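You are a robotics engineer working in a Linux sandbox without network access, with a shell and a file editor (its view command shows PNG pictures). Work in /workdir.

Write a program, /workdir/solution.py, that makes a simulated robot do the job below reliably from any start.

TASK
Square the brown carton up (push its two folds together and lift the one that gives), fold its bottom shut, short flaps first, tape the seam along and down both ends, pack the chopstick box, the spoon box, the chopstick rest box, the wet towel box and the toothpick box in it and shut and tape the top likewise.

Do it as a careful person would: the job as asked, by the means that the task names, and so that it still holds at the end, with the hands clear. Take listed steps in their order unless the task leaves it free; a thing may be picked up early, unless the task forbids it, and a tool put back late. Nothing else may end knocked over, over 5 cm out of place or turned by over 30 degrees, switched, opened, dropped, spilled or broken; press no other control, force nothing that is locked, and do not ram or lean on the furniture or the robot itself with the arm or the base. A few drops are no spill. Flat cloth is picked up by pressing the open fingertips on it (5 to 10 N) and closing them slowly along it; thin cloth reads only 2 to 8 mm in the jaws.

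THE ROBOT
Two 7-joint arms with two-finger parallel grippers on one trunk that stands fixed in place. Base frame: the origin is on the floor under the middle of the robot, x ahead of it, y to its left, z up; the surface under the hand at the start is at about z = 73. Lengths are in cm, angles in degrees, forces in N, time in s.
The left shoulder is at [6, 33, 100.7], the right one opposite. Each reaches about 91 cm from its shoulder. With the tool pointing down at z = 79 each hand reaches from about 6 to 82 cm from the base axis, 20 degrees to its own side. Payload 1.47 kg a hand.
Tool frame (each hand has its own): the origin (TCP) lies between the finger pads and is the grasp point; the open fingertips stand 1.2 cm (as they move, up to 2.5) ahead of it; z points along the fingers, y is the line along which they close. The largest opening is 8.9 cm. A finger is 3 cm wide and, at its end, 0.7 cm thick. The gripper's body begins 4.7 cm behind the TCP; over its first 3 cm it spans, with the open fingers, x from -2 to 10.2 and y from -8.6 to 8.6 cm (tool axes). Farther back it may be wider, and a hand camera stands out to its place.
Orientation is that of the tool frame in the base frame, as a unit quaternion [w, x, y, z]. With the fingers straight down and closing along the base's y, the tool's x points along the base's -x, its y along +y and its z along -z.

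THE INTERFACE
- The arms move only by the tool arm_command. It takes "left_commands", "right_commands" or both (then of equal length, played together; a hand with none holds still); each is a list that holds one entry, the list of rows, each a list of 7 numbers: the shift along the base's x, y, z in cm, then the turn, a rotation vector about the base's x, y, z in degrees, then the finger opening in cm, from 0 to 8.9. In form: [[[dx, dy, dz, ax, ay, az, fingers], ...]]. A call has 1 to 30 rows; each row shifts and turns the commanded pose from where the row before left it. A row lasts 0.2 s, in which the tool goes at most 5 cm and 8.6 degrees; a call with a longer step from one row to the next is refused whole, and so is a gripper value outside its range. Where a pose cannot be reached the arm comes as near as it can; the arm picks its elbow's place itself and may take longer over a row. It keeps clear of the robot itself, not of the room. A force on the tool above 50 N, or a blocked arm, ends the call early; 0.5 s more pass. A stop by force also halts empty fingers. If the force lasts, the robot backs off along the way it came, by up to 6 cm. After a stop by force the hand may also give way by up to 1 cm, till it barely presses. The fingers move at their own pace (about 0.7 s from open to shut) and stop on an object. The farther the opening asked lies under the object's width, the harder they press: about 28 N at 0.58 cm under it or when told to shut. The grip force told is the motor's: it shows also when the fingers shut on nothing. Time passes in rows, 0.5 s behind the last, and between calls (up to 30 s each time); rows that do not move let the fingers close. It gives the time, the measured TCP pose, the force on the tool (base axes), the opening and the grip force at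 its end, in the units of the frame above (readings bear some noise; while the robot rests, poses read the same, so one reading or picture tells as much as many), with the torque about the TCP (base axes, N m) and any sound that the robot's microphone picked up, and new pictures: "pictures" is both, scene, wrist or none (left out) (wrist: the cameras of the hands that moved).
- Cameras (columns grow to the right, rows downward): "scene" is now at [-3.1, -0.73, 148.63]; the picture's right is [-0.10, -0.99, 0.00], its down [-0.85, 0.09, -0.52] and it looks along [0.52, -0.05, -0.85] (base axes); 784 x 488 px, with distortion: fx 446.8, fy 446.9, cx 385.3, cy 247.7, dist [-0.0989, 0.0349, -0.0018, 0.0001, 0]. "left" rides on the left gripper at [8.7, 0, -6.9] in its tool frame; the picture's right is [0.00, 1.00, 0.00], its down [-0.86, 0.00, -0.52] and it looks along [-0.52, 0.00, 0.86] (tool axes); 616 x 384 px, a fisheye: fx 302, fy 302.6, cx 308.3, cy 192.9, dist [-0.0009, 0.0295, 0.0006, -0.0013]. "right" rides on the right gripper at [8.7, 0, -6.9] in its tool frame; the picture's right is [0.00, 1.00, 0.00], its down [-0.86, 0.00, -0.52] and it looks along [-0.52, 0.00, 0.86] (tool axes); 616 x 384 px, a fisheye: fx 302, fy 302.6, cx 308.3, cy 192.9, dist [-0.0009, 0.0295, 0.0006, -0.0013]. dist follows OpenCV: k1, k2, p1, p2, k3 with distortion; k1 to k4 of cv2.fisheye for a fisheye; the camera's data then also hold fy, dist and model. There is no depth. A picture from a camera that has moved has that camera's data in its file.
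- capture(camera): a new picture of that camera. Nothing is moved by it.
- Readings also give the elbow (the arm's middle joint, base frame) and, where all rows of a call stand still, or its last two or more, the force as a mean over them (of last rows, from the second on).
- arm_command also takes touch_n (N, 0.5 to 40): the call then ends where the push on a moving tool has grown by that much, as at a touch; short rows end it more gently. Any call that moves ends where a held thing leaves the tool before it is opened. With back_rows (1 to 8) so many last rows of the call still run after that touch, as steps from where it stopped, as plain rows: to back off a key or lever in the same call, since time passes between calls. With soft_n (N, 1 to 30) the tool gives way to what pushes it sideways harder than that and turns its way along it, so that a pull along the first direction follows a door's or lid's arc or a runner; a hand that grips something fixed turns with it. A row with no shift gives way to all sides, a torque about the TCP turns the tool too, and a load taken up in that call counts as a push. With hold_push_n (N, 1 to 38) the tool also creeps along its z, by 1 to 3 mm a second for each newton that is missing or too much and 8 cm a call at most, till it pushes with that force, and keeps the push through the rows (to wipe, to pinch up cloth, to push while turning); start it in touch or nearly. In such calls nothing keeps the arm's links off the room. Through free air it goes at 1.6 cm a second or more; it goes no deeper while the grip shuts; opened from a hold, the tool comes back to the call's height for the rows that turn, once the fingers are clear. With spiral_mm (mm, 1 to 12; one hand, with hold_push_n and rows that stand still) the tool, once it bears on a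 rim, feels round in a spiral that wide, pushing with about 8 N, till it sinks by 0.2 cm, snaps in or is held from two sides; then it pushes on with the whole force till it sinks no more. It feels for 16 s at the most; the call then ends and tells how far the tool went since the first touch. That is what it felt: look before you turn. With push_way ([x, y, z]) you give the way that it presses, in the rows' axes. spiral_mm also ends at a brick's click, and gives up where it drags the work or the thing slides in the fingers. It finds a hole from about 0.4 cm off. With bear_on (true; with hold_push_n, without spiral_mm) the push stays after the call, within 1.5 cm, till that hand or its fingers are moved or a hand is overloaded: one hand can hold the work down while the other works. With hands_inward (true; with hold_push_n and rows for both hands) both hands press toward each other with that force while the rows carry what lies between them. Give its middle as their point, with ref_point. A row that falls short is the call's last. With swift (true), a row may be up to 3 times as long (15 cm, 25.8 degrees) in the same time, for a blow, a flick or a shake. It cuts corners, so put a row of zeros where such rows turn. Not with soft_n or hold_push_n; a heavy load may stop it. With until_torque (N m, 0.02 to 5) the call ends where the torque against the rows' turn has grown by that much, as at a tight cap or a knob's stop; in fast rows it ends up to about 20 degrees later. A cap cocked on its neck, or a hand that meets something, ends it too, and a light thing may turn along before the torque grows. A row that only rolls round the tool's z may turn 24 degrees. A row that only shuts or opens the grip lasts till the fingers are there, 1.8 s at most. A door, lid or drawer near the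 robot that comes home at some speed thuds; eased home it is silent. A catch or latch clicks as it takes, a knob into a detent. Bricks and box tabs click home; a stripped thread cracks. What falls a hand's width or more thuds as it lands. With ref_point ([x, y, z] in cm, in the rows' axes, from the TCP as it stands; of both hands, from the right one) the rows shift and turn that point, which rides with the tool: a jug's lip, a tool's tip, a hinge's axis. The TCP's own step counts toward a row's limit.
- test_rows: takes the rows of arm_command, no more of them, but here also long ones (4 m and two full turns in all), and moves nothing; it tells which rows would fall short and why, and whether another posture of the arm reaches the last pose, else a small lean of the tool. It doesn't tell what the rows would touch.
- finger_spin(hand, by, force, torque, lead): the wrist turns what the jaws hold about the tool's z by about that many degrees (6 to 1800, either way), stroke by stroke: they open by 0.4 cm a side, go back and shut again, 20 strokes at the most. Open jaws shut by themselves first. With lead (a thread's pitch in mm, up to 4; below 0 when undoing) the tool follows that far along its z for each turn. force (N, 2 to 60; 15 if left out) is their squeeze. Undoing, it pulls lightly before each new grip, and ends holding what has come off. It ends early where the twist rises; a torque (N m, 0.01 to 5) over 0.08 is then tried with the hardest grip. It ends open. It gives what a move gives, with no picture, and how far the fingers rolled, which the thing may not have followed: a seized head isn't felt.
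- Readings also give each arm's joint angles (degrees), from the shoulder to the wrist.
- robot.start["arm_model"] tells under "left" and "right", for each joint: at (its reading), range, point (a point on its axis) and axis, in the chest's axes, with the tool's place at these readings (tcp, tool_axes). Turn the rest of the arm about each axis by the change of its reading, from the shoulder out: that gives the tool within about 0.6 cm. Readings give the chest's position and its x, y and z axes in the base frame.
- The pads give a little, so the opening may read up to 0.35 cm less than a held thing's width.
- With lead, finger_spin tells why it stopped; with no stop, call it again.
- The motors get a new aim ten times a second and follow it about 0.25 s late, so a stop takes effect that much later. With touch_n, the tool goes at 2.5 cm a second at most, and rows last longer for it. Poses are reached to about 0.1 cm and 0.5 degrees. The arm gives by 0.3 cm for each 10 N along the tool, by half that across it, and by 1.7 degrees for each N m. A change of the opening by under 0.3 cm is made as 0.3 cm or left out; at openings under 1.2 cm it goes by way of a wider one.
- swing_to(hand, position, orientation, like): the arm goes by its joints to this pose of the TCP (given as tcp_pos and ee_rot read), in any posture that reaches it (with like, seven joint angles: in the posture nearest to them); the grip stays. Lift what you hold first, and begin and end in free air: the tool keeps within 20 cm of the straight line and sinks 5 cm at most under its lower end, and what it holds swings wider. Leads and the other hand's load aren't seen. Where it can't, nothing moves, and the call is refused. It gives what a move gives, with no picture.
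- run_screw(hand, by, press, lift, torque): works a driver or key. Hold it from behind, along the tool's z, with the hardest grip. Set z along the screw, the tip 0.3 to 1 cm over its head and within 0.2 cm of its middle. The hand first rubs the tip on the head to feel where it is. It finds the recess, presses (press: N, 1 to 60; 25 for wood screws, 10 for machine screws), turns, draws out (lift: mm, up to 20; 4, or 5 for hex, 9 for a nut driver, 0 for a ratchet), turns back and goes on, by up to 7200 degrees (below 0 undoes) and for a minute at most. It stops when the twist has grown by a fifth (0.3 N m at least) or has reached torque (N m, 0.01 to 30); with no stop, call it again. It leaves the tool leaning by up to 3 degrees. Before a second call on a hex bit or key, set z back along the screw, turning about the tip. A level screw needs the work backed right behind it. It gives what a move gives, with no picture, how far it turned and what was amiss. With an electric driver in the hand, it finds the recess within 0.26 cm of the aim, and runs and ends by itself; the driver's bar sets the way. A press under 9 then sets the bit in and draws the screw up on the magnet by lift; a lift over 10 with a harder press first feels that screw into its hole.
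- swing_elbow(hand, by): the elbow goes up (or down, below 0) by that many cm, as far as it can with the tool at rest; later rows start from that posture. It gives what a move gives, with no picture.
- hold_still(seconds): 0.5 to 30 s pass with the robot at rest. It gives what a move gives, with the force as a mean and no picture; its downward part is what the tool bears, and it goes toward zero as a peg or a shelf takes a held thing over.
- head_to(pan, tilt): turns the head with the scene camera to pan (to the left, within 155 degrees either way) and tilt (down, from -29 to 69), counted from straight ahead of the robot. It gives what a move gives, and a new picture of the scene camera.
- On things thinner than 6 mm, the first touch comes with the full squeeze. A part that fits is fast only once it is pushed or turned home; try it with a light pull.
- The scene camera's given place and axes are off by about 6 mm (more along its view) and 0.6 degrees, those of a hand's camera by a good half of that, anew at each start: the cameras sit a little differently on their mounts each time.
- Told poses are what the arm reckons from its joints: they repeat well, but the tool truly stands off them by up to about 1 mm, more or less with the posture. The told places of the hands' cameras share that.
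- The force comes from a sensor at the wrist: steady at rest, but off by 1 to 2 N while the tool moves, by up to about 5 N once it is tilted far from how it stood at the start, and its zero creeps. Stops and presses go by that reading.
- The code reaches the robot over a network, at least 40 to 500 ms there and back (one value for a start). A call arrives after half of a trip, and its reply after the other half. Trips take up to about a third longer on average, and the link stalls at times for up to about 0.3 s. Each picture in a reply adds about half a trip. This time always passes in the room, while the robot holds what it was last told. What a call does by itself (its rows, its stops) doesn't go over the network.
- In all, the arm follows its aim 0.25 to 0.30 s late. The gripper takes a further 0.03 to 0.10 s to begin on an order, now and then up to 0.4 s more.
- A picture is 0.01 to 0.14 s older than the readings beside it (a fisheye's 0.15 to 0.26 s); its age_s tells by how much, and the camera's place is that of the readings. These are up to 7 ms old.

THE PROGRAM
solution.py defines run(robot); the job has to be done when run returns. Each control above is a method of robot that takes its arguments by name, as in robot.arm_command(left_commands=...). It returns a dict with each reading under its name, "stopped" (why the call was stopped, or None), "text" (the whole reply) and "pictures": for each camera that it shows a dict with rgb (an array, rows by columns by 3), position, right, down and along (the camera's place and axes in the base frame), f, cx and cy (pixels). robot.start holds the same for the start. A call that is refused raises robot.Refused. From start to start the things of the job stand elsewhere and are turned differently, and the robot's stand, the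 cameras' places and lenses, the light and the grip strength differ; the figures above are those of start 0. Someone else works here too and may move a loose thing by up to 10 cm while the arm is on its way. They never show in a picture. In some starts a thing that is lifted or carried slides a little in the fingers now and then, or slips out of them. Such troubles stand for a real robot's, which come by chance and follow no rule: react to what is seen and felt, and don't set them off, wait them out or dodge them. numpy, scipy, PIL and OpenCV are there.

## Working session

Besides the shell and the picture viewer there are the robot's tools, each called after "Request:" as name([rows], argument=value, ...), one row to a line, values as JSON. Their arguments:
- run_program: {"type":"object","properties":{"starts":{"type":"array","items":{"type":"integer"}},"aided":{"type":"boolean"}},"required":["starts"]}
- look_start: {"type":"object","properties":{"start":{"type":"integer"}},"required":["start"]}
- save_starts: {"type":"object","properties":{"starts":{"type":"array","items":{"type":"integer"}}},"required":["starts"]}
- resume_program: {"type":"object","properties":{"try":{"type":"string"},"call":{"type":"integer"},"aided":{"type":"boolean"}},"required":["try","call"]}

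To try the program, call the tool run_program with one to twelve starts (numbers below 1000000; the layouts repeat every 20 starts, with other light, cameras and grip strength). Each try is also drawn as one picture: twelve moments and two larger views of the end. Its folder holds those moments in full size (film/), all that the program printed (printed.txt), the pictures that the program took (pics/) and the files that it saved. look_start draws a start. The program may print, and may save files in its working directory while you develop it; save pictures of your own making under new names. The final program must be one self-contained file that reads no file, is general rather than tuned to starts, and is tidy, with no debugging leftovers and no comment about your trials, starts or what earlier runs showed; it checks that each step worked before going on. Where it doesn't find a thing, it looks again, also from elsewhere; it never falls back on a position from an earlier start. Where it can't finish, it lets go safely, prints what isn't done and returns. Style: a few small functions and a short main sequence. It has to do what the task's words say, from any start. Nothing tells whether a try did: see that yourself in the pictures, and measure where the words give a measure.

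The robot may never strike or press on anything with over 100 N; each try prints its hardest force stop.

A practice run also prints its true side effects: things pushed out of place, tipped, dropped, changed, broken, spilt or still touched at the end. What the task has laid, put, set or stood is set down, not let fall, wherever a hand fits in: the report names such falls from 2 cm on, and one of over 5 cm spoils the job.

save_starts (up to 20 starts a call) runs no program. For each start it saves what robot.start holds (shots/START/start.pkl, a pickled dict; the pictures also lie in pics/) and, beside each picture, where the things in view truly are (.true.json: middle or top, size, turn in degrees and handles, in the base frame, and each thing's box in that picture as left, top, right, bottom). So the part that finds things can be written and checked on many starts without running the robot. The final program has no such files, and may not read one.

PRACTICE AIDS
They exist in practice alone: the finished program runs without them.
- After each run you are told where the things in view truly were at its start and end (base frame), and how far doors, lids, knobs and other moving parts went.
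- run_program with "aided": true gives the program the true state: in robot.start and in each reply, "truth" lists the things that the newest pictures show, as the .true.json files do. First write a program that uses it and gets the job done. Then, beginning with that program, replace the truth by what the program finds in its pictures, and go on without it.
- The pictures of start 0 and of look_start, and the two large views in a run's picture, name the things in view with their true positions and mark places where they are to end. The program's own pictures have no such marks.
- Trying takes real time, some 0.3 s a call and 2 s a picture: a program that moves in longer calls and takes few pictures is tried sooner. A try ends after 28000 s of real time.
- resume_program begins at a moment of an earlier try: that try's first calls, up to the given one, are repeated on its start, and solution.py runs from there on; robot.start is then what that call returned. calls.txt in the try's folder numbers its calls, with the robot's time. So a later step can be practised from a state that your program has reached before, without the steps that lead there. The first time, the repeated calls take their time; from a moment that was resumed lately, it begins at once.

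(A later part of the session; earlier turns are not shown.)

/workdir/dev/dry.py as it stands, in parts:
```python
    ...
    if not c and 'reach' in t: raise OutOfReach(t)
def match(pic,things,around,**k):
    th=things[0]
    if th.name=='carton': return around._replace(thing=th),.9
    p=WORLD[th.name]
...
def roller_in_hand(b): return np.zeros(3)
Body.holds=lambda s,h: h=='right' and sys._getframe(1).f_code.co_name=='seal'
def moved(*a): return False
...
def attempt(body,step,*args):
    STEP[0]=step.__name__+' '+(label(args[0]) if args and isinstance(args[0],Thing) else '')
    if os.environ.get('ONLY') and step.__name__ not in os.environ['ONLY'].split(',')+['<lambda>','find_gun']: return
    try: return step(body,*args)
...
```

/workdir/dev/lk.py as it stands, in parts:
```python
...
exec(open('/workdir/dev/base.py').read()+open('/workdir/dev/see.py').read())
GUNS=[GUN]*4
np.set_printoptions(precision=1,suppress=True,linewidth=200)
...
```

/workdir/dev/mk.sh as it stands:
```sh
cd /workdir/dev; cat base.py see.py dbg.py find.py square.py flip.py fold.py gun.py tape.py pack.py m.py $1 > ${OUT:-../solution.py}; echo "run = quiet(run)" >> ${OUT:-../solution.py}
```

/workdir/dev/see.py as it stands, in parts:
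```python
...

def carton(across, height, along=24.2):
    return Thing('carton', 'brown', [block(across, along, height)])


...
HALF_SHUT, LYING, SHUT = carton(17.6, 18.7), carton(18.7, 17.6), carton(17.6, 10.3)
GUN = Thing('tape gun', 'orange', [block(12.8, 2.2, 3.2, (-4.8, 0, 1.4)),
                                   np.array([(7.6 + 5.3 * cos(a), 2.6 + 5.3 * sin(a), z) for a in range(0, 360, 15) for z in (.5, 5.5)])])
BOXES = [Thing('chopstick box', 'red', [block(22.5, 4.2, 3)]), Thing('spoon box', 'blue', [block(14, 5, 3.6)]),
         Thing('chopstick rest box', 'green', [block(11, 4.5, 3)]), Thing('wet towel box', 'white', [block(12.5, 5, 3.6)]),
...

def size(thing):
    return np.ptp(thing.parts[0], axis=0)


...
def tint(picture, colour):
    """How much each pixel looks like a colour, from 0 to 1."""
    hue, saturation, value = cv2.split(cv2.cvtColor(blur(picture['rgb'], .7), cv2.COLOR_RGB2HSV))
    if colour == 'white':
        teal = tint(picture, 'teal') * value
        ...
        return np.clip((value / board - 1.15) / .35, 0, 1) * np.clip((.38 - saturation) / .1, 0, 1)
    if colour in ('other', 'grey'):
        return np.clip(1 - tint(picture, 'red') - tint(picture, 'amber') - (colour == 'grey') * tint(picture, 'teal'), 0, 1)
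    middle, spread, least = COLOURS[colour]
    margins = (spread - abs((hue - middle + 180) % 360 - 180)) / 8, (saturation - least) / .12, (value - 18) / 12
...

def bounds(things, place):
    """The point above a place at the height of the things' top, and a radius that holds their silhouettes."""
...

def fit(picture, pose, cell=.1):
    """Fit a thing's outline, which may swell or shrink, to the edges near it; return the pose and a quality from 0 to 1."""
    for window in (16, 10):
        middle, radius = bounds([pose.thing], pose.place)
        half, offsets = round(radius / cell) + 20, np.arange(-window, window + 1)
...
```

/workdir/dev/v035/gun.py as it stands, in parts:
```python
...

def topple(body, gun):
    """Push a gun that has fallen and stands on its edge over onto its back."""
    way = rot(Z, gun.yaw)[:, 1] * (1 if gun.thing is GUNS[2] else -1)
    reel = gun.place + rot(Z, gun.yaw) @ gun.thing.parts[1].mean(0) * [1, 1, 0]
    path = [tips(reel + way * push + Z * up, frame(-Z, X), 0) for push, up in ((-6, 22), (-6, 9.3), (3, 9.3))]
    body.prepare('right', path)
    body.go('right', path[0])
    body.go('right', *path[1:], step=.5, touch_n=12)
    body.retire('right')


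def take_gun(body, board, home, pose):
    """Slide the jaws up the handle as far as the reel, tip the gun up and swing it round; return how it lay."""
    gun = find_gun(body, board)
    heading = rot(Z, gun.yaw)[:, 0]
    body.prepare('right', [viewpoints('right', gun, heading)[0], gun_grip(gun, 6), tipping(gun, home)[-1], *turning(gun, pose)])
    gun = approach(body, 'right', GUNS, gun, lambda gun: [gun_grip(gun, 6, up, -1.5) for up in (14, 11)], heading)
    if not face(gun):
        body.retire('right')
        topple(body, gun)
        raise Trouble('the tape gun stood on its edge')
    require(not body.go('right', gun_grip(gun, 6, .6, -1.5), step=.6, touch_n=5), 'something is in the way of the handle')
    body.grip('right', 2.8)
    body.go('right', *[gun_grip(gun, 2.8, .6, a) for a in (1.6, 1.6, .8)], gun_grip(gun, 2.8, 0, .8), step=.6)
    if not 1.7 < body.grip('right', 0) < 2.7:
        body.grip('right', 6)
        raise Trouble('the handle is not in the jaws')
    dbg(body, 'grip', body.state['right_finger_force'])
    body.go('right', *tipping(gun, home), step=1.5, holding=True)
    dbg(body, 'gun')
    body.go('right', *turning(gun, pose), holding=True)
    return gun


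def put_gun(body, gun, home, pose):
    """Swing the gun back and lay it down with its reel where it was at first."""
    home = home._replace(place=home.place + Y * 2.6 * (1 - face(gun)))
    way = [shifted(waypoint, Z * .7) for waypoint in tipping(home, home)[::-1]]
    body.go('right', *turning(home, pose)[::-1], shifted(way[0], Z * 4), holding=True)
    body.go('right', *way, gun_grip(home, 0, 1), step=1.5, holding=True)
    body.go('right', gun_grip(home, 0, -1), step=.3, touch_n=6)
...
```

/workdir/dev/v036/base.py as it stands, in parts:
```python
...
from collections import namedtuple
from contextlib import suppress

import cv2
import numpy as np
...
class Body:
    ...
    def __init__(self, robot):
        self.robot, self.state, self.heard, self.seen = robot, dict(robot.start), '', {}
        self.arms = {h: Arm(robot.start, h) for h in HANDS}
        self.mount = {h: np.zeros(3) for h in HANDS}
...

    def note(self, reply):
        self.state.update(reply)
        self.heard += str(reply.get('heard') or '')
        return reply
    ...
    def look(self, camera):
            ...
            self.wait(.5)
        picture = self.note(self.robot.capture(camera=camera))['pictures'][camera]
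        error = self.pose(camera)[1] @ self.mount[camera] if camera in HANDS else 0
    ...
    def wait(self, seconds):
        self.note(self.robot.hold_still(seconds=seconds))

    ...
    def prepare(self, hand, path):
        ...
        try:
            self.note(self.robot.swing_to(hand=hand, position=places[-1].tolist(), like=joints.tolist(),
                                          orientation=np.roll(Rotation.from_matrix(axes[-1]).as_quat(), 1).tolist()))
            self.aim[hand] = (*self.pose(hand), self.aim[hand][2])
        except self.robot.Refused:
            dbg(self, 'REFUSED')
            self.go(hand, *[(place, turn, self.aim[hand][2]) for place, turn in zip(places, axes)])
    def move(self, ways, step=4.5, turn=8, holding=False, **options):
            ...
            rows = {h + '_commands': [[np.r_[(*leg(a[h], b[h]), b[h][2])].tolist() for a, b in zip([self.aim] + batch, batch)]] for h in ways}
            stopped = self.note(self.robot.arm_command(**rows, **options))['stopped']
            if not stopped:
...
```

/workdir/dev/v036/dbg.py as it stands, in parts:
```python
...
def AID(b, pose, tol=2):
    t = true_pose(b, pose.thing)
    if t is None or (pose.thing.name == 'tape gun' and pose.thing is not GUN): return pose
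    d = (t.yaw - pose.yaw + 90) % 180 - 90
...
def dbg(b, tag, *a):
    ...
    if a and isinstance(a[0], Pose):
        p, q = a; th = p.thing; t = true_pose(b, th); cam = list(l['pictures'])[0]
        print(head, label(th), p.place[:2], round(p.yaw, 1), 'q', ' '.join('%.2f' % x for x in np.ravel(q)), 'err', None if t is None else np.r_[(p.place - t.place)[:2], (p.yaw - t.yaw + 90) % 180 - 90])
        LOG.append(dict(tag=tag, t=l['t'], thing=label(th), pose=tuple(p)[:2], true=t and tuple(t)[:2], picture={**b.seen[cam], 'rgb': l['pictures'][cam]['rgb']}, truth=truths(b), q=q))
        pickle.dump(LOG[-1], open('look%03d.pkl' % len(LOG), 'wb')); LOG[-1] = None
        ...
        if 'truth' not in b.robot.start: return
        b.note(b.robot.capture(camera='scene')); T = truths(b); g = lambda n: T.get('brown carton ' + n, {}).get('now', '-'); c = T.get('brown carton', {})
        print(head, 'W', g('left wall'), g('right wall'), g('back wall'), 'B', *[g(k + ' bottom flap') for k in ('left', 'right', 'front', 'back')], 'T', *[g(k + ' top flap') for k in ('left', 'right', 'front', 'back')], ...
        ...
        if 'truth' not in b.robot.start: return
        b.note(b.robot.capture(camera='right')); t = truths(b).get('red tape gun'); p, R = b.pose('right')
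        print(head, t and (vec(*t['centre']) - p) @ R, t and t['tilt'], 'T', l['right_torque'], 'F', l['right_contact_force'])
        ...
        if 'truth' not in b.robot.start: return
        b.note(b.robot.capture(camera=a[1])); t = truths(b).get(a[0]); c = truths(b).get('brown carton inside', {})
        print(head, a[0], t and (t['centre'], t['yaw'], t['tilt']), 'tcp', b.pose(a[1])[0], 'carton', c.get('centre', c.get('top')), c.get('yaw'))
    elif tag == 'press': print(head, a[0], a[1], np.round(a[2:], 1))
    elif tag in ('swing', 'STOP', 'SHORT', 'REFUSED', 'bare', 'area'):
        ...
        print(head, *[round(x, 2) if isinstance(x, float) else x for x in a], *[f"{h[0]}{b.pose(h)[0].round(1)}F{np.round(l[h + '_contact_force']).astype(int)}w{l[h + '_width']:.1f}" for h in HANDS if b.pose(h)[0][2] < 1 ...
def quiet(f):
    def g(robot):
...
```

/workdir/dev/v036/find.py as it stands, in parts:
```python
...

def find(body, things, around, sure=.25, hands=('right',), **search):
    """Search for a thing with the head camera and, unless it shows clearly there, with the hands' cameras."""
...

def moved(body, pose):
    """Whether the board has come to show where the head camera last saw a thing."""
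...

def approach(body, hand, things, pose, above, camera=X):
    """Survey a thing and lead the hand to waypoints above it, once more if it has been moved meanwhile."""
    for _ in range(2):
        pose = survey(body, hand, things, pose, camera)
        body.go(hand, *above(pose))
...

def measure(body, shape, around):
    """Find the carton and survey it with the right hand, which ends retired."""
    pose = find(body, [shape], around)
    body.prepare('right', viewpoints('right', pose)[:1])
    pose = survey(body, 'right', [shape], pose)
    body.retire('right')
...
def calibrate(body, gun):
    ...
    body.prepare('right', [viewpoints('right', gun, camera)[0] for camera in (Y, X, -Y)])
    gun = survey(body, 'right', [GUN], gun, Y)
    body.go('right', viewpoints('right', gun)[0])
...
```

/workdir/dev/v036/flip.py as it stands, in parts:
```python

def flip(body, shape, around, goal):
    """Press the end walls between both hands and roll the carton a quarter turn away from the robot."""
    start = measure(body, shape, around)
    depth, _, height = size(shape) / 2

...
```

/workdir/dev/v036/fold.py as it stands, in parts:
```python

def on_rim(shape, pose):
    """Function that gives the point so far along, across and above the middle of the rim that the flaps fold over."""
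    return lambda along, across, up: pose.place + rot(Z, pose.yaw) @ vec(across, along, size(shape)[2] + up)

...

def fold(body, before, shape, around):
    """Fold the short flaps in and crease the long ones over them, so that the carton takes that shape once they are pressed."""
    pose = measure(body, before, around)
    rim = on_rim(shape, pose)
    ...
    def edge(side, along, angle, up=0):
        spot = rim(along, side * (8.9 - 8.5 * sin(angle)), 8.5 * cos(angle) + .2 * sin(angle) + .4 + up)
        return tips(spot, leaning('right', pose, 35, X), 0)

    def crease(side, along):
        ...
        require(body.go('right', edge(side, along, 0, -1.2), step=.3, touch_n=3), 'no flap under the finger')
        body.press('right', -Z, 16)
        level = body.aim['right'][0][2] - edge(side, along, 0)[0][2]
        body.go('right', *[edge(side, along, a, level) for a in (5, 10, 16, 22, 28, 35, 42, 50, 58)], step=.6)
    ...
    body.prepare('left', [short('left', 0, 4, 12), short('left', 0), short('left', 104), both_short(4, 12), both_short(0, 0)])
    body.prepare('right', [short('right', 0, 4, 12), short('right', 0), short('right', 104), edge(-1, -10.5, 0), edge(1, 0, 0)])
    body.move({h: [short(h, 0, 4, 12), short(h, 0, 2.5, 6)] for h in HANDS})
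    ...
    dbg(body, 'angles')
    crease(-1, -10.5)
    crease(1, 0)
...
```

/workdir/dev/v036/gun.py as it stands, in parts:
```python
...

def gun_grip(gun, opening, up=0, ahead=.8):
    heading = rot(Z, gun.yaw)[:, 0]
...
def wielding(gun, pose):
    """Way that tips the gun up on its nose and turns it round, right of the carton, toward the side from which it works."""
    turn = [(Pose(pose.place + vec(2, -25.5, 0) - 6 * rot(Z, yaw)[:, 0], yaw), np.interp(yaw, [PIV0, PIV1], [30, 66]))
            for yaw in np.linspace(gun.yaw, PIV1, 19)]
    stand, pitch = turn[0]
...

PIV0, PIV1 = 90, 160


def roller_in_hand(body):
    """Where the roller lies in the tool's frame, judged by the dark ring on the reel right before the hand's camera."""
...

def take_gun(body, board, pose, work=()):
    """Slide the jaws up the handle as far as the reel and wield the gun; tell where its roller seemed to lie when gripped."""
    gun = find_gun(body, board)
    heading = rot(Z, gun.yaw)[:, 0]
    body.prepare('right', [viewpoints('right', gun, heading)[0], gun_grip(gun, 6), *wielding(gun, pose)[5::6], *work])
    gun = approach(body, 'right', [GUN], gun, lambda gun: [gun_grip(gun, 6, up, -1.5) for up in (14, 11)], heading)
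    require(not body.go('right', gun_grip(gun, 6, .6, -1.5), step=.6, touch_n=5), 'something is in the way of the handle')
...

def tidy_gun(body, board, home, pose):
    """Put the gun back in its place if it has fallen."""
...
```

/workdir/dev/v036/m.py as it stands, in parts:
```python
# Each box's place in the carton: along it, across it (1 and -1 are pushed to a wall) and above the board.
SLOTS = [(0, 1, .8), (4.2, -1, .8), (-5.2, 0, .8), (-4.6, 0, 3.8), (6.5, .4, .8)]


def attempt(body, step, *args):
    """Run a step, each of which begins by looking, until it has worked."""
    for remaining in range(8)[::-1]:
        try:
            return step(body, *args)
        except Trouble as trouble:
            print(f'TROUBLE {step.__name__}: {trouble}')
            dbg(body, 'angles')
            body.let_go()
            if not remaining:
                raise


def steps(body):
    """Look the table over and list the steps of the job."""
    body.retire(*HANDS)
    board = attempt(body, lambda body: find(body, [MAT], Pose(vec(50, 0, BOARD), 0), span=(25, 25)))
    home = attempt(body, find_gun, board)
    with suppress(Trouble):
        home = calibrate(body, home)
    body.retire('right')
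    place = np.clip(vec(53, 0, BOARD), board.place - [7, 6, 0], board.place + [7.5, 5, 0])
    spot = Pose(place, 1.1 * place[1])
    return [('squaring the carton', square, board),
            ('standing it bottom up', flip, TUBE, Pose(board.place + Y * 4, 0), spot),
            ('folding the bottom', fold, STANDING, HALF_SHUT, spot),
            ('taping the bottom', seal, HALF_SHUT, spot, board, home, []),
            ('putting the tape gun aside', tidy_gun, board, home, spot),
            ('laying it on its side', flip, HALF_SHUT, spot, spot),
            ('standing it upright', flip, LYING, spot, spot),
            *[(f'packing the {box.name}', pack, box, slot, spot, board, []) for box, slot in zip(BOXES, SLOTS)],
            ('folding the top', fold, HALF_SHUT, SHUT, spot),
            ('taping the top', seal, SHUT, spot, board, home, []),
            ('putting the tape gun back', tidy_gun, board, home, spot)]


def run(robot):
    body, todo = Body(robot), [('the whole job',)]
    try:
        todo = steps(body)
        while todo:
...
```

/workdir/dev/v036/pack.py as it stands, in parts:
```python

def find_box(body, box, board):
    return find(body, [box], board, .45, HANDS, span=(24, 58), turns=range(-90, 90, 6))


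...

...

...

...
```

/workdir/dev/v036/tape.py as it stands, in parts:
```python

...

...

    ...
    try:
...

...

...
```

View /workdir/v/a.png

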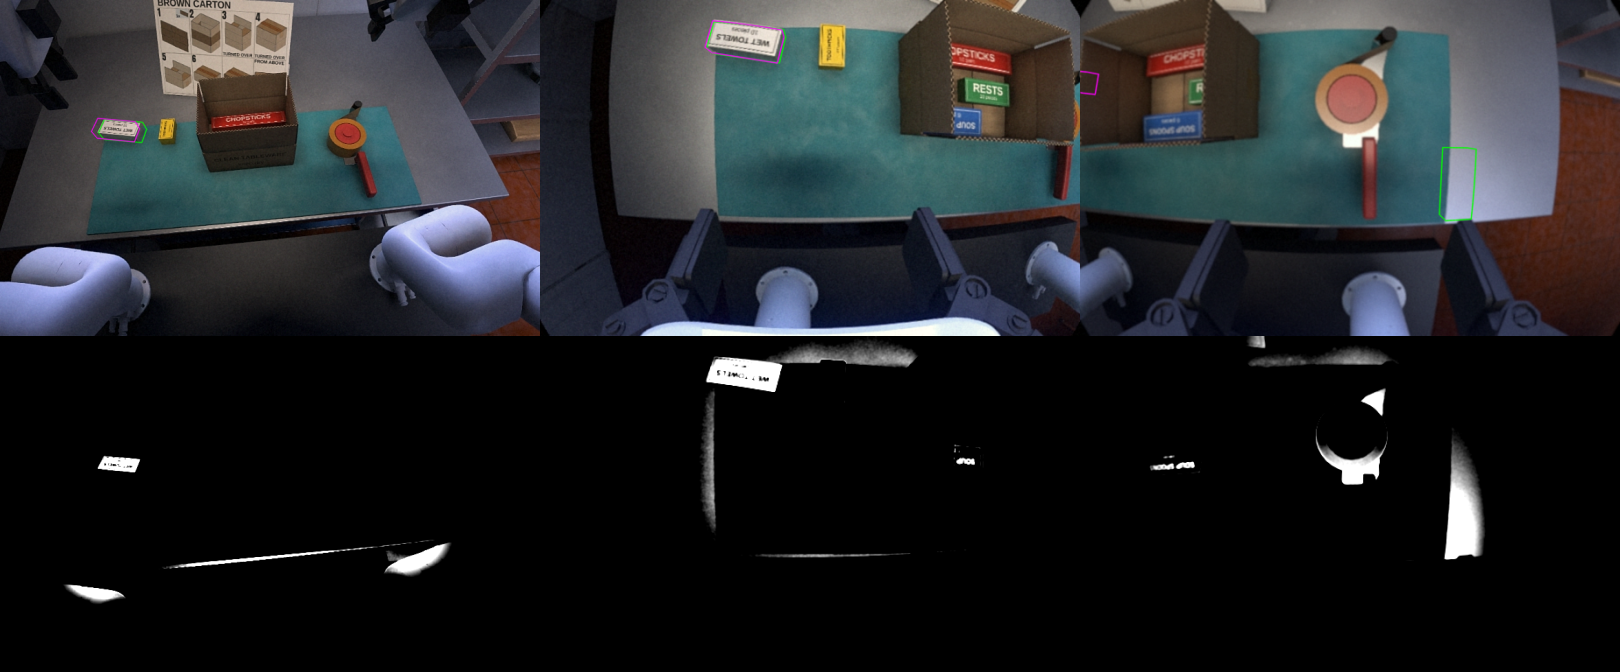

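```bash
cd /workdir; for f in runs/03[56]_start*/printed.txt; do grep -v '^ *$' $f | awk -v f=$f '/moved /{ if ($0 !~ /, (8[1-9]|9[0-9]|1[01][0-9])\.[0-9]\] \[/) print substr(f,6,11), p, "|", $0 } {p=substr($0,1,28)}' | grep -v -E 'set down|pushed| box ' ; done | cut -c1-150 | head -20; echo; for f in runs/03[56]_start*/printed.txt; do grep -v '^ *$' $f | awk -v f=$f '/moved /{ m=$0; getline n; print substr(f,6,11), m, "|", substr(n,1,34) }' | grep -v -E '\| *[0-9]+ (box|gun)' ; done | cut -c1-160 | sed 's/  */ /g' | head -50
```

```text
035_start26   310 bare tape gun 0.0 |       moved red tape gun [49.5, -18.0, 76.7] [51.2, -18.2, 76.7] 0.0 0
035_start29   323 STOP stopped in row 3  |       moved red tape gun [30.8, -23.2, 78.2] [28.8, -28.0, 77.3] -63.0 12

035_start0/ moved chopstick box [52.4, 1.2, 101.2] [52.5, 0.2, 76.1] -90.0 0 | 560 set down 0.02 r[52.4 0.1 77
035_start0/ moved chopstick box [52.5, 0.2, 76.1] [57.9, 0.1, 76.0] -90.0 0 | 570 pushed r[51.4 0.2 81. ]F[0 
035_start0/ moved spoon box [50.7, 2.1, 97.5] [50.6, 4.3, 76.4] -91.0 0 | 620 set down 0.09 l[50.6 4.4 78
035_start0/ moved spoon box [50.6, 4.3, 76.4] [45.6, 4.2, 76.3] -89.0 0 | 629 pushed l[51.8 4.4 81. ]F[ 0
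035_start2/ moved chopstick box [53.9, 0.3, 101.1] [53.9, -0.6, 76.1] 89.0 0 | 529 set down -0.05 r[53.9 -0.6 7
035_start2/ moved chopstick box [53.9, -0.6, 76.1] [59.4, -0.9, 76.0] 89.0 0 | 538 pushed r[52.9 -0.4 81. ]F[-1
035_start2/ moved spoon box [52.4, 1.8, 97.6] [52.4, 3.9, 76.4] -91.0 0 | 592 set down -0.1 l[52.4 3.6 78
035_start2/ moved spoon box [52.4, 3.9, 76.4] [47.2, 4.0, 76.3] -91.0 0 | 600 pushed l[53.3 3.6 81. ]F[0 
035_start2/ moved chopstick rest box [53.2, -2.8, 97.3] [53.1, -5.5, 76.0] -90.0 0 | 666 set down -0.02 l[53. -5.6 7
035_start2/ moved wet towel box [53.2, -2.6, 97.6] [53.1, -4.9, 79.3] -90.0 0 | 748 set down 0.04 l[53.1 -5.2 81
035_start2/ moved toothpick box [53.6, 3.0, 97.4] [53.6, 6.2, 76.1] 89.0 0 | 801 set down -0.01 l[53.6 4.5 7
035_start21 moved red tape gun [46.5, -28.3, 88.4] [54.7, -37.0, 76.5] 110.0 174 | 316 angles W - - 90.1 B 87.4 87.
035_start21 moved chopstick box [70.3, -44.9, 75.3] [68.6, -43.1, 75.3] 151.0 0 | 644 angles W 89.5 - 90.5 B 90.0 
035_start26 moved red tape gun [49.5, -18.0, 76.7] [51.2, -18.2, 76.7] 0.0 0 | 322 grip 28.0 l[53. 10.9 94.3]F
035_start26 moved chopstick box [54.3, 4.9, 101.2] [54.4, 4.0, 76.1] -86.0 0 | 604 set down -0.04 r[54.4 3.9 7
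035_start26 moved chopstick box [54.4, 4.0, 76.1] [59.8, 4.3, 76.0] -85.0 0 | 613 pushed r[53.3 3.8 81.1]F[ 0
035_start26 moved spoon box [52.3, 5.7, 97.4] [52.1, 7.8, 76.3] -85.0 0 | 677 set down 0.05 l[52.2 7.8 78
035_start26 moved spoon box [52.1, 7.8, 76.3] [46.9, 7.4, 76.3] -85.0 0 | 686 pushed l[53.1 8. 81. ]F[0 
035_start26 moved chopstick rest box [53.3, 1.4, 97.1] [53.4, -1.2, 76.0] -85.0 0 | 746 set down 0.01 l[53.4 -1.2 78
035_start26 moved wet towel box [53.4, 1.2, 97.4] [53.6, -1.1, 79.3] -85.0 0 | 818 set down -0.02 l[53.6 -0.7 8
035_start26 moved toothpick box [53.5, 7.2, 97.5] [53.2, 10.4, 76.1] 94.0 0 | 876 set down -0.1 l[53.3 8.8 78
035_start28 moved chopstick box [45.8, 1.2, 100.8] [45.9, -0.2, 76.1] 90.0 0 | 505 set down 0.98 r[45.9 -0. 78
035_start28 moved chopstick box [45.9, -0.2, 76.1] [51.3, -0.3, 76.0] 90.0 0 | 513 pushed r[44.8 0.2 81.1]F[0 
035_start28 moved spoon box [26.5, 34.6, 75.6] [26.4, 29.1, 75.6] -88.0 0 | 542 survey BOXES[1] [26.3 29.4] 
035_start28 moved spoon box [43.9, 2.4, 97.6] [43.8, 4.5, 76.6] 90.0 8 | 574 set down 0.26 l[43.9 4.3 78
035_start28 moved spoon box [43.8, 4.5, 76.6] [38.9, 4.5, 76.3] 90.0 0 | 582 pushed l[45. 4.4 81.1]F[0 
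035_start28 moved chopstick rest box [44.8, -2.5, 97.3] [44.7, -5.1, 76.0] -90.0 0 | 640 set down -0.09 l[44.7 -4.7 7
035_start28 moved wet towel box [44.9, -2.4, 97.6] [44.9, -4.6, 79.3] -89.0 0 | 689 set down -0.02 l[44.9 -4.4 8
035_start28 moved toothpick box [45.0, 3.7, 97.2] [45.0, 6.9, 76.1] -89.0 0 | 743 set down 0.0 l[45. 5.1 78.
035_start29 moved red tape gun [37.2, -29.6, 88.4] [30.8, -23.2, 78.2] -9.0 90 | 276 swing left 5.4 [ -2. -41. -
035_start29 moved red tape gun [30.8, -23.2, 78.2] [28.8, -28.0, 77.3] -63.0 12 | 325 find HALF_SHUT [50. 1.5] 0
035_start29 moved red tape gun [73.7, -34.5, 108.4] [36.4, -25.5, 76.7] -9.0 0 | 431 swing right 6.1 [ 8. -48. 
035_start33 moved chopstick rest box [42.5, 16.8, 75.3] [42.8, 18.8, 75.3] 94.0 0 | 46 board left l[42. 11.6 78.4]
035_start36 moved red tape gun [47.8, -25.3, 103.5] [40.5, -29.8, 76.9] 0.0 2 | 299 STOP stopped in row 3 (right
035_start36 moved red tape gun [34.8, -25.3, 117.2] [45.0, -37.3, 76.7] 30.0 0 | 337 bare tape gun 0.0
035_start37 moved chopstick box [48.4, 1.0, 101.2] [48.2, 0.0, 76.0] 91.0 0 | 546 set down -0.02 r[48.3 0. 7
035_start37 moved chopstick box [48.2, 0.0, 76.0] [53.9, 0.0, 76.0] 90.0 0 | 555 pushed r[47.4 0.2 81. ]F[ 0
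035_start37 moved spoon box [46.7, 2.8, 97.5] [46.8, 4.9, 77.0] 91.0 8 | 621 set down 0.63 l[46.9 4.4 79
035_start37 moved spoon box [46.8, 4.9, 77.0] [42.3, 4.6, 76.3] 91.0 0 | 630 pushed l[47.5 4.3 81. ]F[-1
035_start37 moved chopstick rest box [47.8, -2.9, 97.2] [47.8, -5.6, 76.0] -90.0 0 | 693 set down -0.12 l[47.8 -5. 7
035_start37 moved wet towel box [47.8, -2.6, 97.6] [47.8, -4.9, 79.3] -89.0 0 | 752 set down 0.09 l[47.8 -4.5 81
035_start37 moved toothpick box [47.9, 3.6, 97.2] [47.9, 6.9, 77.4] -88.0 0 | 804 set down 1.33 l[48. 5. 79
035_start38 moved chopstick box [59.3, 0.7, 101.0] [59.3, -0.2, 76.4] 91.0 11 | 552 set down 0.49 r[59.3 -0.1 78
035_start38 moved chopstick box [59.3, -0.2, 76.4] [64.9, -0.3, 76.0] 90.0 0 | 560 pushed r[58.3 -0.1 81.1]F[0 
035_start38 moved spoon box [57.6, 1.5, 97.7] [57.5, 3.6, 76.3] -89.0 0 | 612 set down -0.08 l[57.5 4. 7
035_start38 moved spoon box [57.5, 3.6, 76.3] [52.3, 3.5, 76.3] -89.0 0 | 620 pushed l[58.4 4. 81.1]F[0 
035_start38 moved chopstick rest box [58.5, -3.0, 97.4] [58.6, -5.6, 76.0] -89.0 0 | 682 set down -0.19 l[58.5 -5. 7
035_start39 moved chopstick box [51.0, -6.1, 100.5] [51.0, -7.1, 76.1] 83.0 0 | 529 set down 0.45 r[50.9 -7. 78
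035_start39 moved chopstick box [51.0, -7.1, 76.1] [56.3, -7.8, 76.0] 83.0 0 | 538 pushed r[49.9 -6.9 81.1]F[0 
035_start39 moved spoon box [49.3, -4.9, 97.5] [49.6, -2.7, 76.3] 83.0 0 | 592 set down -0.11 l[49.7 -2.7 7
```

```bash
cd /workdir/dev; python3 - <<'E'
def sub(f, *pairs):
    s=open(f).read()
    for a,b in pairs:
        assert a in s, (f,a)
        s=s.replace(a,b)
    open(f,'w').write(s)

sub('base.py',
("from contextlib import suppress\n","from contextlib import suppress\nfrom functools import lru_cache\n"),
("""        self.robot, self.state, self.heard, self.seen = robot, dict(robot.start), '', {}
""","""        self.robot, self.state, self.heard, self.seen, self.failures = robot, dict(robot.start), '', {}, 0
"""),
("""    def note(self, reply):
        self.state.update(reply)
""","""    def call(self, control, **arguments):
        try:
            reply = control(**arguments)
        except self.robot.Refused as refusal:
            raise Trouble(refusal) from refusal
        self.state.update(reply)
"""),
("self.note(self.robot.capture(camera=camera))","self.call(self.robot.capture, camera=camera)"),
("self.note(self.robot.hold_still(seconds=seconds))","self.call(self.robot.hold_still, seconds=seconds)"),
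("""            self.note(self.robot.swing_to(hand=hand, position=places[-1].tolist(), like=joints.tolist(),
                                          orientation=np.roll(Rotation.from_matrix(axes[-1]).as_quat(), 1).tolist()))
""","""            self.call(self.robot.swing_to, hand=hand, position=places[-1].tolist(), like=joints.tolist(),
                      orientation=np.roll(Rotation.from_matrix(axes[-1]).as_quat(), 1).tolist())
"""),
("        except self.robot.Refused:\n            dbg","        except Trouble:\n            dbg"),
("self.note(self.robot.arm_command(**rows, **options))","self.call(self.robot.arm_command, **rows, **options)"),
)
s=open('dbg.py').read()
s=s.replace("b.note(b.robot.capture(camera='scene'))","b.call(b.robot.capture, camera='scene')").replace("b.note(b.robot.capture(camera='right'))","b.call(b.robot.capture, camera='right')").replace("b.note(b.robot.capture(camera=a[1]))","b.call(b.robot.capture, camera=a[1])")
s=s.replace("    elif tag == 'press':","""    elif tag == 'spot':
        t = truths(b).get('red tape gun'); print(head, round(float(a[0]), 2), a[1], a[2].place, a[2].yaw, 'truth', t and (t['centre'], t['yaw'], t['tilt']))
        LOG.append(None); pickle.dump(dict(pictures=a[3], board=tuple(a[4])[:2], found=(a[0], a[1], tuple(a[2])[:2]), truth=t), open('spot%03d.pkl' % len(LOG), 'wb'))
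    elif tag == 'press':""")
s=s.replace("    if t is None or (pose.thing.name == 'tape gun' and pose.thing is not GUN): return pose","    if t is None or pose.thing is GUN: return pose")
s=s.replace("cam = list(l['pictures'])[0]","cam = LASTCAM[0]").replace("'rgb': l['pictures'][cam]['rgb']}","'rgb': LASTCAM[1]}")
s=s.replace("def quiet(f):","""LASTCAM, _look = [None, None], Body.look
def _noting(b, camera):
    picture = _look(b, camera); LASTCAM[:] = camera, b.state['pictures'][camera]['rgb']; return picture
Body.look = _noting
def quiet(f):""")
open('dbg.py','w').write(s)

s=open('see.py').read()
a=s.index("def bounds"); b=s.index("def fit(")
s=s[:a]+'''def bounds(pose):
    """The point above a thing's place at the height of its top, and a radius that holds its silhouette."""
    points = np.concatenate(pose.thing.parts)
    return pose.place + Z * points[:, 2].max(), 1.3 * np.linalg.norm(points, axis=1).max()


def match(picture, guess, span=(14, 14), turns=range(-30, 31, 5), cell=.5):
    """The pose within a span and some turns of a guess at which a thing's silhouette stands out best, and its score."""
    middle, radius = bounds(guess)
    half, steps, scores = round(radius / cell) + 9, np.int32(np.divide(span, cell)), []
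    own, shade, seen = plan_view(picture, guess.thing.colour, middle, cell, half + steps)
    for turn in turns:
        mask = silhouette(picture, guess._replace(yaw=guess.yaw + turn), middle, cell, half)
        edge = mask - blur(mask, 3)
        fill = cv2.matchTemplate(own, mask, cv2.TM_CCORR) / mask.sum()
        scores.append(cv2.matchTemplate((shade - .5) * seen, edge, cv2.TM_CCORR) / (edge * mask).sum() * np.clip(.3 + fill, 0, 1))
    best, row, column = np.unravel_index(np.argmax(scores), np.shape(scores))
    return Pose(guess.place + vec(*([column, row] - steps), 0) * cell, guess.yaw + turns[best], guess.thing), np.max(scores)


'''+s[b:]
s=s.replace("bounds([pose.thing], pose.place)","bounds(pose)")
s=s.replace('''    """How much each pixel looks like a colour, from 0 to 1."""
    hue, saturation, value = cv2.split(cv2.cvtColor(blur(picture['rgb'], .7), cv2.COLOR_RGB2HSV))
''','''    """How much each pixel looks like a colour, from 0 to 1; plain is neither red nor amber, and grey not teal either."""
    if colour in ('plain', 'grey'):
        return np.clip(1 - tint(picture, 'red') - tint(picture, 'amber') - (colour == 'grey') * tint(picture, 'teal'), 0, 1)
    hue, saturation, value = cv2.split(cv2.cvtColor(blur(picture['rgb'], .7), cv2.COLOR_RGB2HSV))
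''').replace("""    if colour in ('other', 'grey'):
        return np.clip(1 - tint(picture, 'red') - tint(picture, 'amber') - (colour == 'grey') * tint(picture, 'teal'), 0, 1)
""","")
s=s.replace("""def carton(across""","""def ring(radius, angles, *heights):
    \"\"\"Points round the axis of the tape gun's reel.\"\"\"
    return np.array([(7.6 + radius * cos(a), 2.6 + radius * sin(a), z) for a in angles for z in heights])


def carton(across""")
s=s.replace("""GUN = Thing('tape gun', 'orange', [block(12.8, 2.2, 3.2, (-4.8, 0, 1.4)),
                                   np.array([(7.6 + 5.3 * cos(a), 2.6 + 5.3 * sin(a), z) for a in range(0, 360, 15) for z in (.5, 5.5)])])
""","""GUN = Thing('tape gun', 'orange', [block(12.8, 2.2, 3.2, (-4.8, 0, 1.4)), ring(5.3, range(0, 360, 15), .5, 5.5)])
""")
s=s.replace("""

def size(thing):""","""# How the gun can lie: its roll, pitch and height, and the colours that some of its points then show from above.
ATTITUDES = {'on its back': (0, 0, 3, [('red', ring(2, range(0, 360, 45), 2.5)), ('amber', ring(4.5, range(0, 360, 20), 2.5))]),
             'upside down': (180, 0, 3, [('grey', [(x, y - x / 8, -2.8) for x in (2, 5, 8, 11) for y in (.3, 3)]),
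                                         ('amber', ring(4.5, range(30, 160, 12), -2.5))]),
             'on its edge': (-90, 17, 5.4, [('amber', ring(5.3, range(190, 330, 20), -1.6, 1.6)), ('amber', [(17, -2, 0), (15, 0, 0)])])}


def size(thing):""")
s+='''

def gun_marks(attitude):
    """Groups of points on and beside the gun in some attitude, each with the colour that it shows."""
    roll, pitch, height, marks = ATTITUDES[attitude]
    marks = [(colour, points @ (rot(Y, -pitch) @ rot(X, roll)).T + Z * height)
             for colour, points in [('red', np.outer(range(-10, -1), X)), *marks]]
    handle = marks[0][1]
    return marks + [('plain', np.r_[handle[::2] + 3.3 * Y, handle[::2] - 3.3 * Y, handle[:2] - 4 * X])]


def spot_gun(pictures, middle):
    """Score, attitude and pose of the gun that fit some pictures best, on the level round a point."""
    @lru_cache(None)
    def layer(colour, height):
        views = [plan_view(picture, colour, middle + Z * height, .5, (92, 156)) for picture in pictures]
        return sum(own * seen for own, _, seen in views) / (sum(seen for *_, seen in views) + .1)

    def fill(colour, points):
        return np.mean([layer(colour, z // 2)[40 + y:273 + y, 40 + x:145 + x] for x, y, z in np.int32(np.round(points * 2))], 0)

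    def trial(attitude, yaw):
        scores = blur(np.prod([.1 + fill(colour, points @ rot(Z, yaw).T) for colour, points in gun_marks(attitude)], 0), 1)
        row, column = np.unravel_index(scores.argmax(), scores.shape)
        return scores.max(), attitude, Pose(middle + vec(column - 52, row - 116, 0) / 2, yaw, GUN)

    return max((trial(attitude, yaw) for attitude in ATTITUDES for yaw in range(-172, 188, 4)), key=lambda found: found[0])
'''
open('see.py','w').write(s)

s=open('find.py').read()
a=s.index("def find("); b=s.index("def moved(")
s=s[:a]+'''def overview(body, hand, pose, number):
    """A picture from one of the viewpoints high above a pose; the hand ends retired."""
    views = viewpoints(hand, pose._replace(place=pose.place + Z * 10))
    view = views[number % len(views)]
    body.prepare(hand, [view])
    body.go(hand, view)
    picture = body.look(hand)
    body.retire(hand)
    return picture


def find(body, guess, sure=.25, hands=('right',), **search):
    """Search for a thing with the head camera and, unless it shows clearly there, with the hands' cameras too."""
    pictures, poses = [], []
    for camera in ('scene', *hands):
        side = Pose(vec(guess.place[0], 28 * SIDE.get(camera, 0), BOARD), 0, guess.thing)
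        pictures.append(overview(body, camera, side, body.failures) if camera in HANDS else body.look(camera))
        poses.append(match(pictures[-1], guess, **search)[0])
        scores = [sum(match(picture, pose, (4, 4), (-6, 0, 6))[1] for picture in pictures) for pose in poses]
        dbg(body, 'find', poses[-1], scores)
        if max(scores) > sure + .1 * body.failures:
            break
    require(max(scores) > .2, f'the {guess.thing.name} is not to be seen')
    return poses[np.argmax(scores)]


def find_gun(body, board, top=0):
    """The gun's attitude and pose. Unless it plainly lies on its back on the right, look twice more, also on the carton's top."""
    pictures, lane = [body.look('scene')], Pose(board.place - 28 * Y, 0, GUN)
    score, attitude, gun = spot_gun(pictures, board.place)
    dbg(body, 'spot', score, attitude, gun, pictures, board)
    if score < .6 or attitude != 'on its back' or gun.place[1] > board.place[1] - 20:
        for number in range(2):
            pictures.append(overview(body, 'right', gun if score > .3 else lane, number + body.failures))
            score, attitude, gun = max((spot_gun(pictures, board.place + Z * up) for up in {0, top}), key=lambda found: found[0])
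            dbg(body, 'spot', score, attitude, gun, pictures, board)
    require(score > .25, 'the tape gun is not to be seen')
    return attitude, gun


def survey(body, hand, pose, camera=X):
    """Measure a thing's pose with a hand's camera, changing the view until the outline fits well."""
    for number, least in enumerate((.5, .45, .4, .35, .3)):
        views = viewpoints(hand, pose, camera)
        body.go(hand, views[number % len(views)])
        picture = body.look(hand)
        found, quality = fit(picture, match(picture, pose)[0])
        dbg(body, 'survey', found, quality)
        if quality > least:
            if np.linalg.norm(found.place - pose.place) < 6:
                return found
            pose = found
    raise Trouble(f'the {pose.thing.name} is not where it was seen')


'''+s[b:]
s=s.replace("def approach(body, hand, things, pose,","def approach(body, hand, pose,").replace("survey(body, hand, things, pose, camera)","survey(body, hand, pose, camera)")
s=s.replace("def measure(body, shape, around):","def measure(body, guess):").replace("find(body, [shape], around)","find(body, guess)").replace("'right', [shape], pose)","'right', pose)").replace("[GUN], gun","gun")
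open('find.py','w').write(s)

sub('square.py',("measure(body, FLAT, board)","measure(body, board._replace(thing=FLAT))"),("body.wait(9)","body.wait(12)"))
sub('flip.py',("def flip(body, shape, around, goal):","def flip(body, guess, goal):"),("measure(body, shape, around)","measure(body, guess)"),("size(shape)","size(start.thing)"))
sub('fold.py',("def on_rim(shape, pose):","def on_rim(pose):"),("size(shape)[2]","size(pose.thing)[2]"),("def fold(body, before, shape, around):","def fold(body, guess, shape):"),
("measure(body, before, around)","measure(body, guess)"),("on_rim(shape, pose)","on_rim(pose._replace(thing=shape))"),
("leaning('right', pose, 35, X), 0)","leaning('right', pose, 38, X), 0)"),("edge(-1, -10.5, 0)","edge(-1, -9.4, 0)"),("crease(-1, -10.5)","crease(-1, -9.4)"),
("        body.press('right', -Z, 16)\n","        require(body.press('right', -Z, 16, most=2.3) < 2.2, 'the finger has slid off the flap')\n"))
sub('pack.py',("""def find_box(body, box, board):
    return find(body, [box], board, .45, HANDS, span=(24, 58), turns=range(-90, 90, 6))


""",""),("approach(body, hand, [box], spot,","approach(body, hand, spot,"),
("def stow(body, box, slot, pose, spot):","def stow(body, spot, slot, pose):"),
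("""    hand, (along, side, floor), (length, width, height) = 'left' if spot.place[1] > pose.place[1] else 'right', slot, size(box)
""","""    box, hand = spot.thing, 'left' if spot.place[1] > pose.place[1] else 'right'
    (along, side, floor), (length, width, height) = slot, size(box)
"""),
("def pack(body, box, slot, around, board, areas):","def pack(body, box, slot, guess, board, areas):"),("measure(body, HALF_SHUT, around)","measure(body, guess)"),
("stow(body, box, slot, pose, find_box(body, box, board))","stow(body, find(body, board._replace(thing=box), .5, HANDS, span=(24, 58), turns=range(-90, 90, 6)), slot, pose)"))

s=open('gun.py').read()
s=s[s.index("def gun_grip"):]; s='\n\n'+s
s=s.replace("[PIV0, PIV1], [30, 66]","[90, 160], [30, 66]").replace("gun.yaw, PIV1, 19","gun.yaw, 160, 19").replace("PIV0, PIV1 = 90, 160\n\n\n","")
s=s.replace("def take_gun(body, board, pose, work=()):","def take_gun(body, gun, pose, work=()):").replace("    gun = find_gun(body, board)\n    heading","    heading").replace("[GUN], gun, lambda","gun, lambda")
s=s[:s.index("def tidy_gun")]+'''def topple(body, gun):
    """Push a gun that stands on its edge over onto its back."""
    heading, left = rot(Z, gun.yaw)[:, :2].T
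    axes = frame(-Z, heading if heading[0] > 0 else -heading)
    way = [tips(gun.place + heading * 8 + left * aside + Z * up, axes, 0) for aside, up in ((5.5, 26), (5.5, 14), (5.5, 9), (-4, 9))]
    body.prepare('right', way)
    body.go('right', *way[:2])
    body.go('right', *way[2:], step=.5, touch_n=10)
    dbg(body, 'toppled')
    body.retire('right')


def fetch(body, gun, pose, roll):
    """Carry the gun to the right of the carton and set it down there, rolled about its handle."""
    def held(yaw, aside, up, angle=0):
        place, axes, _ = gun_grip(Pose(pose.place - Y * aside - 4 * rot(Z, yaw)[:, 0], yaw), 0, up, -2.5)
        return place, rot(X, angle) @ axes, 0

    clear = 4 if gun.place[1] < pose.place[1] - 14 else size(pose.thing)[2] + 10
    above = [gun_grip(gun, 7.5, up, -2.5) for up in (clear + 16, 8, 0)]
    way = [gun_grip(gun, 0, clear + BOARD - gun.place[2], -2.5), *[held(gun.yaw * share, 29, clear) for share in (1, .5, 0)],
           held(0, 26, 7, roll / 2), held(0, 24, 7, roll)]
    body.prepare('right', above + way)
    body.go('right', *above[:2])
    body.go('right', above[2], step=.6, touch_n=5)
    require(1.7 < body.grip('right', 0) < 3.6, 'the handle is not in the jaws')
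    body.go('right', *way, step=2, holding=True)
    body.go('right', held(0, 24, -1, roll), step=.4, touch_n=3)
    dbg(body, 'fetched')
    body.grip('right', 8.9)
    body.nudge('right', body.aim['right'][1][:, 2] * -7, step=1)
    body.retire('right')


def tidy_gun(body, board, home, pose):
    """See to it that the gun lies on its back in its own place; return its pose."""
    for _ in range(6):
        attitude, gun = find_gun(body, board, size(pose.thing)[2])
        if attitude == 'on its edge':
            topple(body, gun)
        elif attitude == 'upside down' or gun.place[1] > pose.place[1] - 14:
            fetch(body, gun, pose, 78 if attitude == 'upside down' else 0)
        elif abs(gun.yaw - home.yaw) > 20 or np.linalg.norm(gun.place - home.place) > 4.5:
            take_gun(body, gun, pose)
            put_gun(body, home, pose)
        else:
            return gun
    raise Trouble('the tape gun does not stay in its place')
'''
open('gun.py','w').write(s)

s=open('tape.py').read()
s=s.replace("def pin(body, shape, pose)","def pin(body, pose)").replace("on_rim(shape, pose)","on_rim(pose)").replace("measure(body, shape, pose)","measure(body, pose)").replace("rolling(shape, pose","rolling(pose").replace("def tape(body, shape, pose","def tape(body, pose").replace("def taped(body, shape, pose","def taped(body, pose")
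s=s.replace("roller(-17, -2, -25), roller(-16, -6, -25), roller(-14.8, -6, -25)","roller(-14.8, -6, -25)")
s=s[:s.index("def seal")]+'''def lay_strip(body, pose, gun, home, passes):
    """Take the gun, tape the pinned carton and put the gun back; each new strip is aimed a little differently."""
    work = [rolling(pose, *stage) for stage in ((-17.5, -6, -25), (0, 1, 20), (13, -6, 60), (-20, 4))]
    seat = take_gun(body, gun, pose, work)
    try:
        body.go('right', work[0], step=2, holding=True)
        slide = (roller_in_hand(body) - seat) * [1, 0, 1]
        dbg(body, 'slide', slide)
        require(np.linalg.norm(slide) < 2.3, 'the tape gun has slid in the jaws')
        passes.append(False)
        tape(body, pose, slide + Z * (-.2, .3, .9)[len(passes) % 3])
        passes[-1] = True
    finally:
        if body.holds('right'):
            put_gun(body, home, pose)


def seal(body, guess, board, home, passes):
    """Tape the seam until the strip is seen to be whole; passes notes which strips were heard to be laid from end to end."""
    while True:
        gun, pose = tidy_gun(body, board, home, guess), measure(body, guess)
        if passes and (taped(body, pose) or sum(passes) > 1):
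            return
        lay_strip(body, pin(body, pose), gun, home, passes)
'''
open('tape.py','w').write(s)

s=open('m.py').read()
s=s[:s.index("def attempt")]+'''def attempt(body, step, *args):
    """Run a step, each of which begins by looking, until it has worked."""
    for failures in range(TRIES):
        body.failures = failures
        try:
            return step(body, *args)
        except Trouble as trouble:
            print(f'{step.__name__}: {trouble}')
            dbg(body, 'angles')
            with suppress(Trouble):
                body.let_go()
    raise Trouble(f'{step.__name__} failed {TRIES} times')


def look_round(body):
    """Find the board and the gun's own place."""
    body.retire(*HANDS)
    board = find(body, Pose(vec(50, 0, BOARD), 0, MAT), span=(25, 25))
    home = find_gun(body, board)[1]
    with suppress(Trouble):
        home = calibrate(body, home)
    body.retire('right')
    return board, home


def steps(board, home):
    """The steps of the job, each with its name and arguments."""
    def at(shape):
        place = np.clip(vec(53, 0, BOARD), board.place - [7, 6, 0], board.place + [7.5, 5, 0])
        return Pose(place, 1.1 * place[1], shape)

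    return [('squaring the carton', square, board),
            ('standing it bottom up', flip, Pose(board.place + Y * 4, 0, TUBE), at(STANDING)),
            ('folding the bottom', fold, at(STANDING), HALF_SHUT),
            ('taping the bottom', seal, at(HALF_SHUT), board, home, []),
            ('laying it on its side', flip, at(HALF_SHUT), at(LYING)),
            ('standing it upright', flip, at(LYING), at(HALF_SHUT)),
            *[(f'packing the {box.name}', pack, box, slot, at(HALF_SHUT), board, []) for box, slot in zip(BOXES, SLOTS)],
            ('folding the top', fold, at(HALF_SHUT), SHUT),
            ('taping the top and putting the gun back', seal, at(SHUT), board, home, [])]


def run(robot):
    body, todo = Body(robot), [('the whole job',)]
    try:
        todo = steps(*attempt(body, look_round))
        while todo:
            attempt(body, *todo[0][1:])
            todo.pop(0)
        dbg(body, 'angles')
        print('The carton is packed and taped.')
    except Trouble as trouble:
        print(f'Stopped, as {trouble}. Not done:', ', '.join(step[0] for step in todo))
'''
s=s.replace("(6.5, .4, .8)]\n","(6.5, .4, .8)]\nTRIES = 8\n")
open('m.py','w').write(s)

sub('dry.py',("""def match(pic,things,around,**k):
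    th=things[0]
""","""def spot_gun(pictures,middle): return .9,'on its back',WORLD['tape gun']
def match(pic,around,*a,**k):
    th=around.thing
"""),("co_name=='seal'","co_name=='lay_strip'"),("['<lambda>','find_gun']","['look_round']"),
("(label(args[0]) if args and isinstance(args[0],Thing) else '')","(label(args[0]) if args and isinstance(args[0],Thing) else label(args[0].thing) if args else '')"))
E
sed -i 's/^GUNS=\[GUN\]\*4/GUNS=[GUN]*4/' lk.py; (python3 dry.py 0 1 8 > /tmp/d1.txt 2>&1 &); python3 dry.py 13 19 16 > /tmp/d2.txt 2>&1; sleep 3; cat /tmp/d1.txt /tmp/d2.txt | grep -v '^ *$' | cut -c1-170
```

```text
layout 0
  cost seal HALF_SHUT right 33.0 [-49. -61.  25. 123.  34.  93. -24.]
  cost seal SHUT right 36.1 [ 14. -48.   1. 125.  -5.  80.  15.]
The carton is packed and taped.
   13 s
layout 1
  cost seal HALF_SHUT right 32.5 [-49. -61.  25. 123.  34.  93. -24.]
  cost seal SHUT right 38.4 [ 24. -48.  -3. 125. -11.  81.  21.]
The carton is packed and taped.
   13 s
layout 8
  cost flip TUBE right 33.1 [ 63. -80. -36. 150.  -4.  41. -83.]
  cost seal HALF_SHUT right 36.5 [ 18. -48.  -1. 125.  -7.  80.  17.]
  cost seal SHUT right 39.6 [ 14. -48.   1. 125.  -5.  80.  15.]
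The carton is packed and taped.
   13 s
layout 13
  cost seal HALF_SHUT right 36.1 [  5. -48.   6. 125.   0.  80.  10.]
  cost seal SHUT right 37.3 [-13. -50.  14. 125.  11.  81.  -0.]
The carton is packed and taped.
   13 s
layout 19
  cost seal HALF_SHUT right 39.0 [  5. -48.   5. 125.   0.  80.  10.]
  cost seal SHUT right 42.7 [ -9. -50.  12. 125.   9.  81.   1.]
  ! seal SHUT right ['call:134', 'lay_strip:980'] [ 44.8 -33.8  93.2] [   4.  -20.    2.  179. -167.   69.   21.] 0.2 11 2 130.0
  ! seal SHUT right ['call:134', 'tape:924'] [ 44.8 -32.4  93.2] [   8.  -20.    3.  179. -162.   70.   20.] 0.0 5 2 130.0
  ! seal SHUT right ['call:134', 'nudge:241'] [ 44.9 -30.1  93.2] [  13.  -18.    5.  178. -154.   71.   18.] 0.0 3 3 130.0
  ! seal SHUT right ['call:134', 'roll:914'] [ 44.9 -30.1  94.7] [  13.  -24.    5.  178. -154.   66.   16.] 0.0 3 3 130.0
The carton is packed and taped.
   12 s
layout 16
  ! look_round  right ['call:134', 'retire:171'] [ 30.  -27.1 119. ] [   3.  -38.    6.  112.    4.  106. -171.] 0.0 4 4 127.0
  cost flip TUBE right 30.1 [ 62. -80. -36. 150.  -2.  41. -84.]
  cost seal HALF_SHUT right 34.2 [ 13. -48.   2. 125.  -5.  80.  15.]
  cost seal SHUT right 37.2 [ 13. -48.   2. 125.  -5.  80.  15.]
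The carton is packed and taped.
   13 s
```

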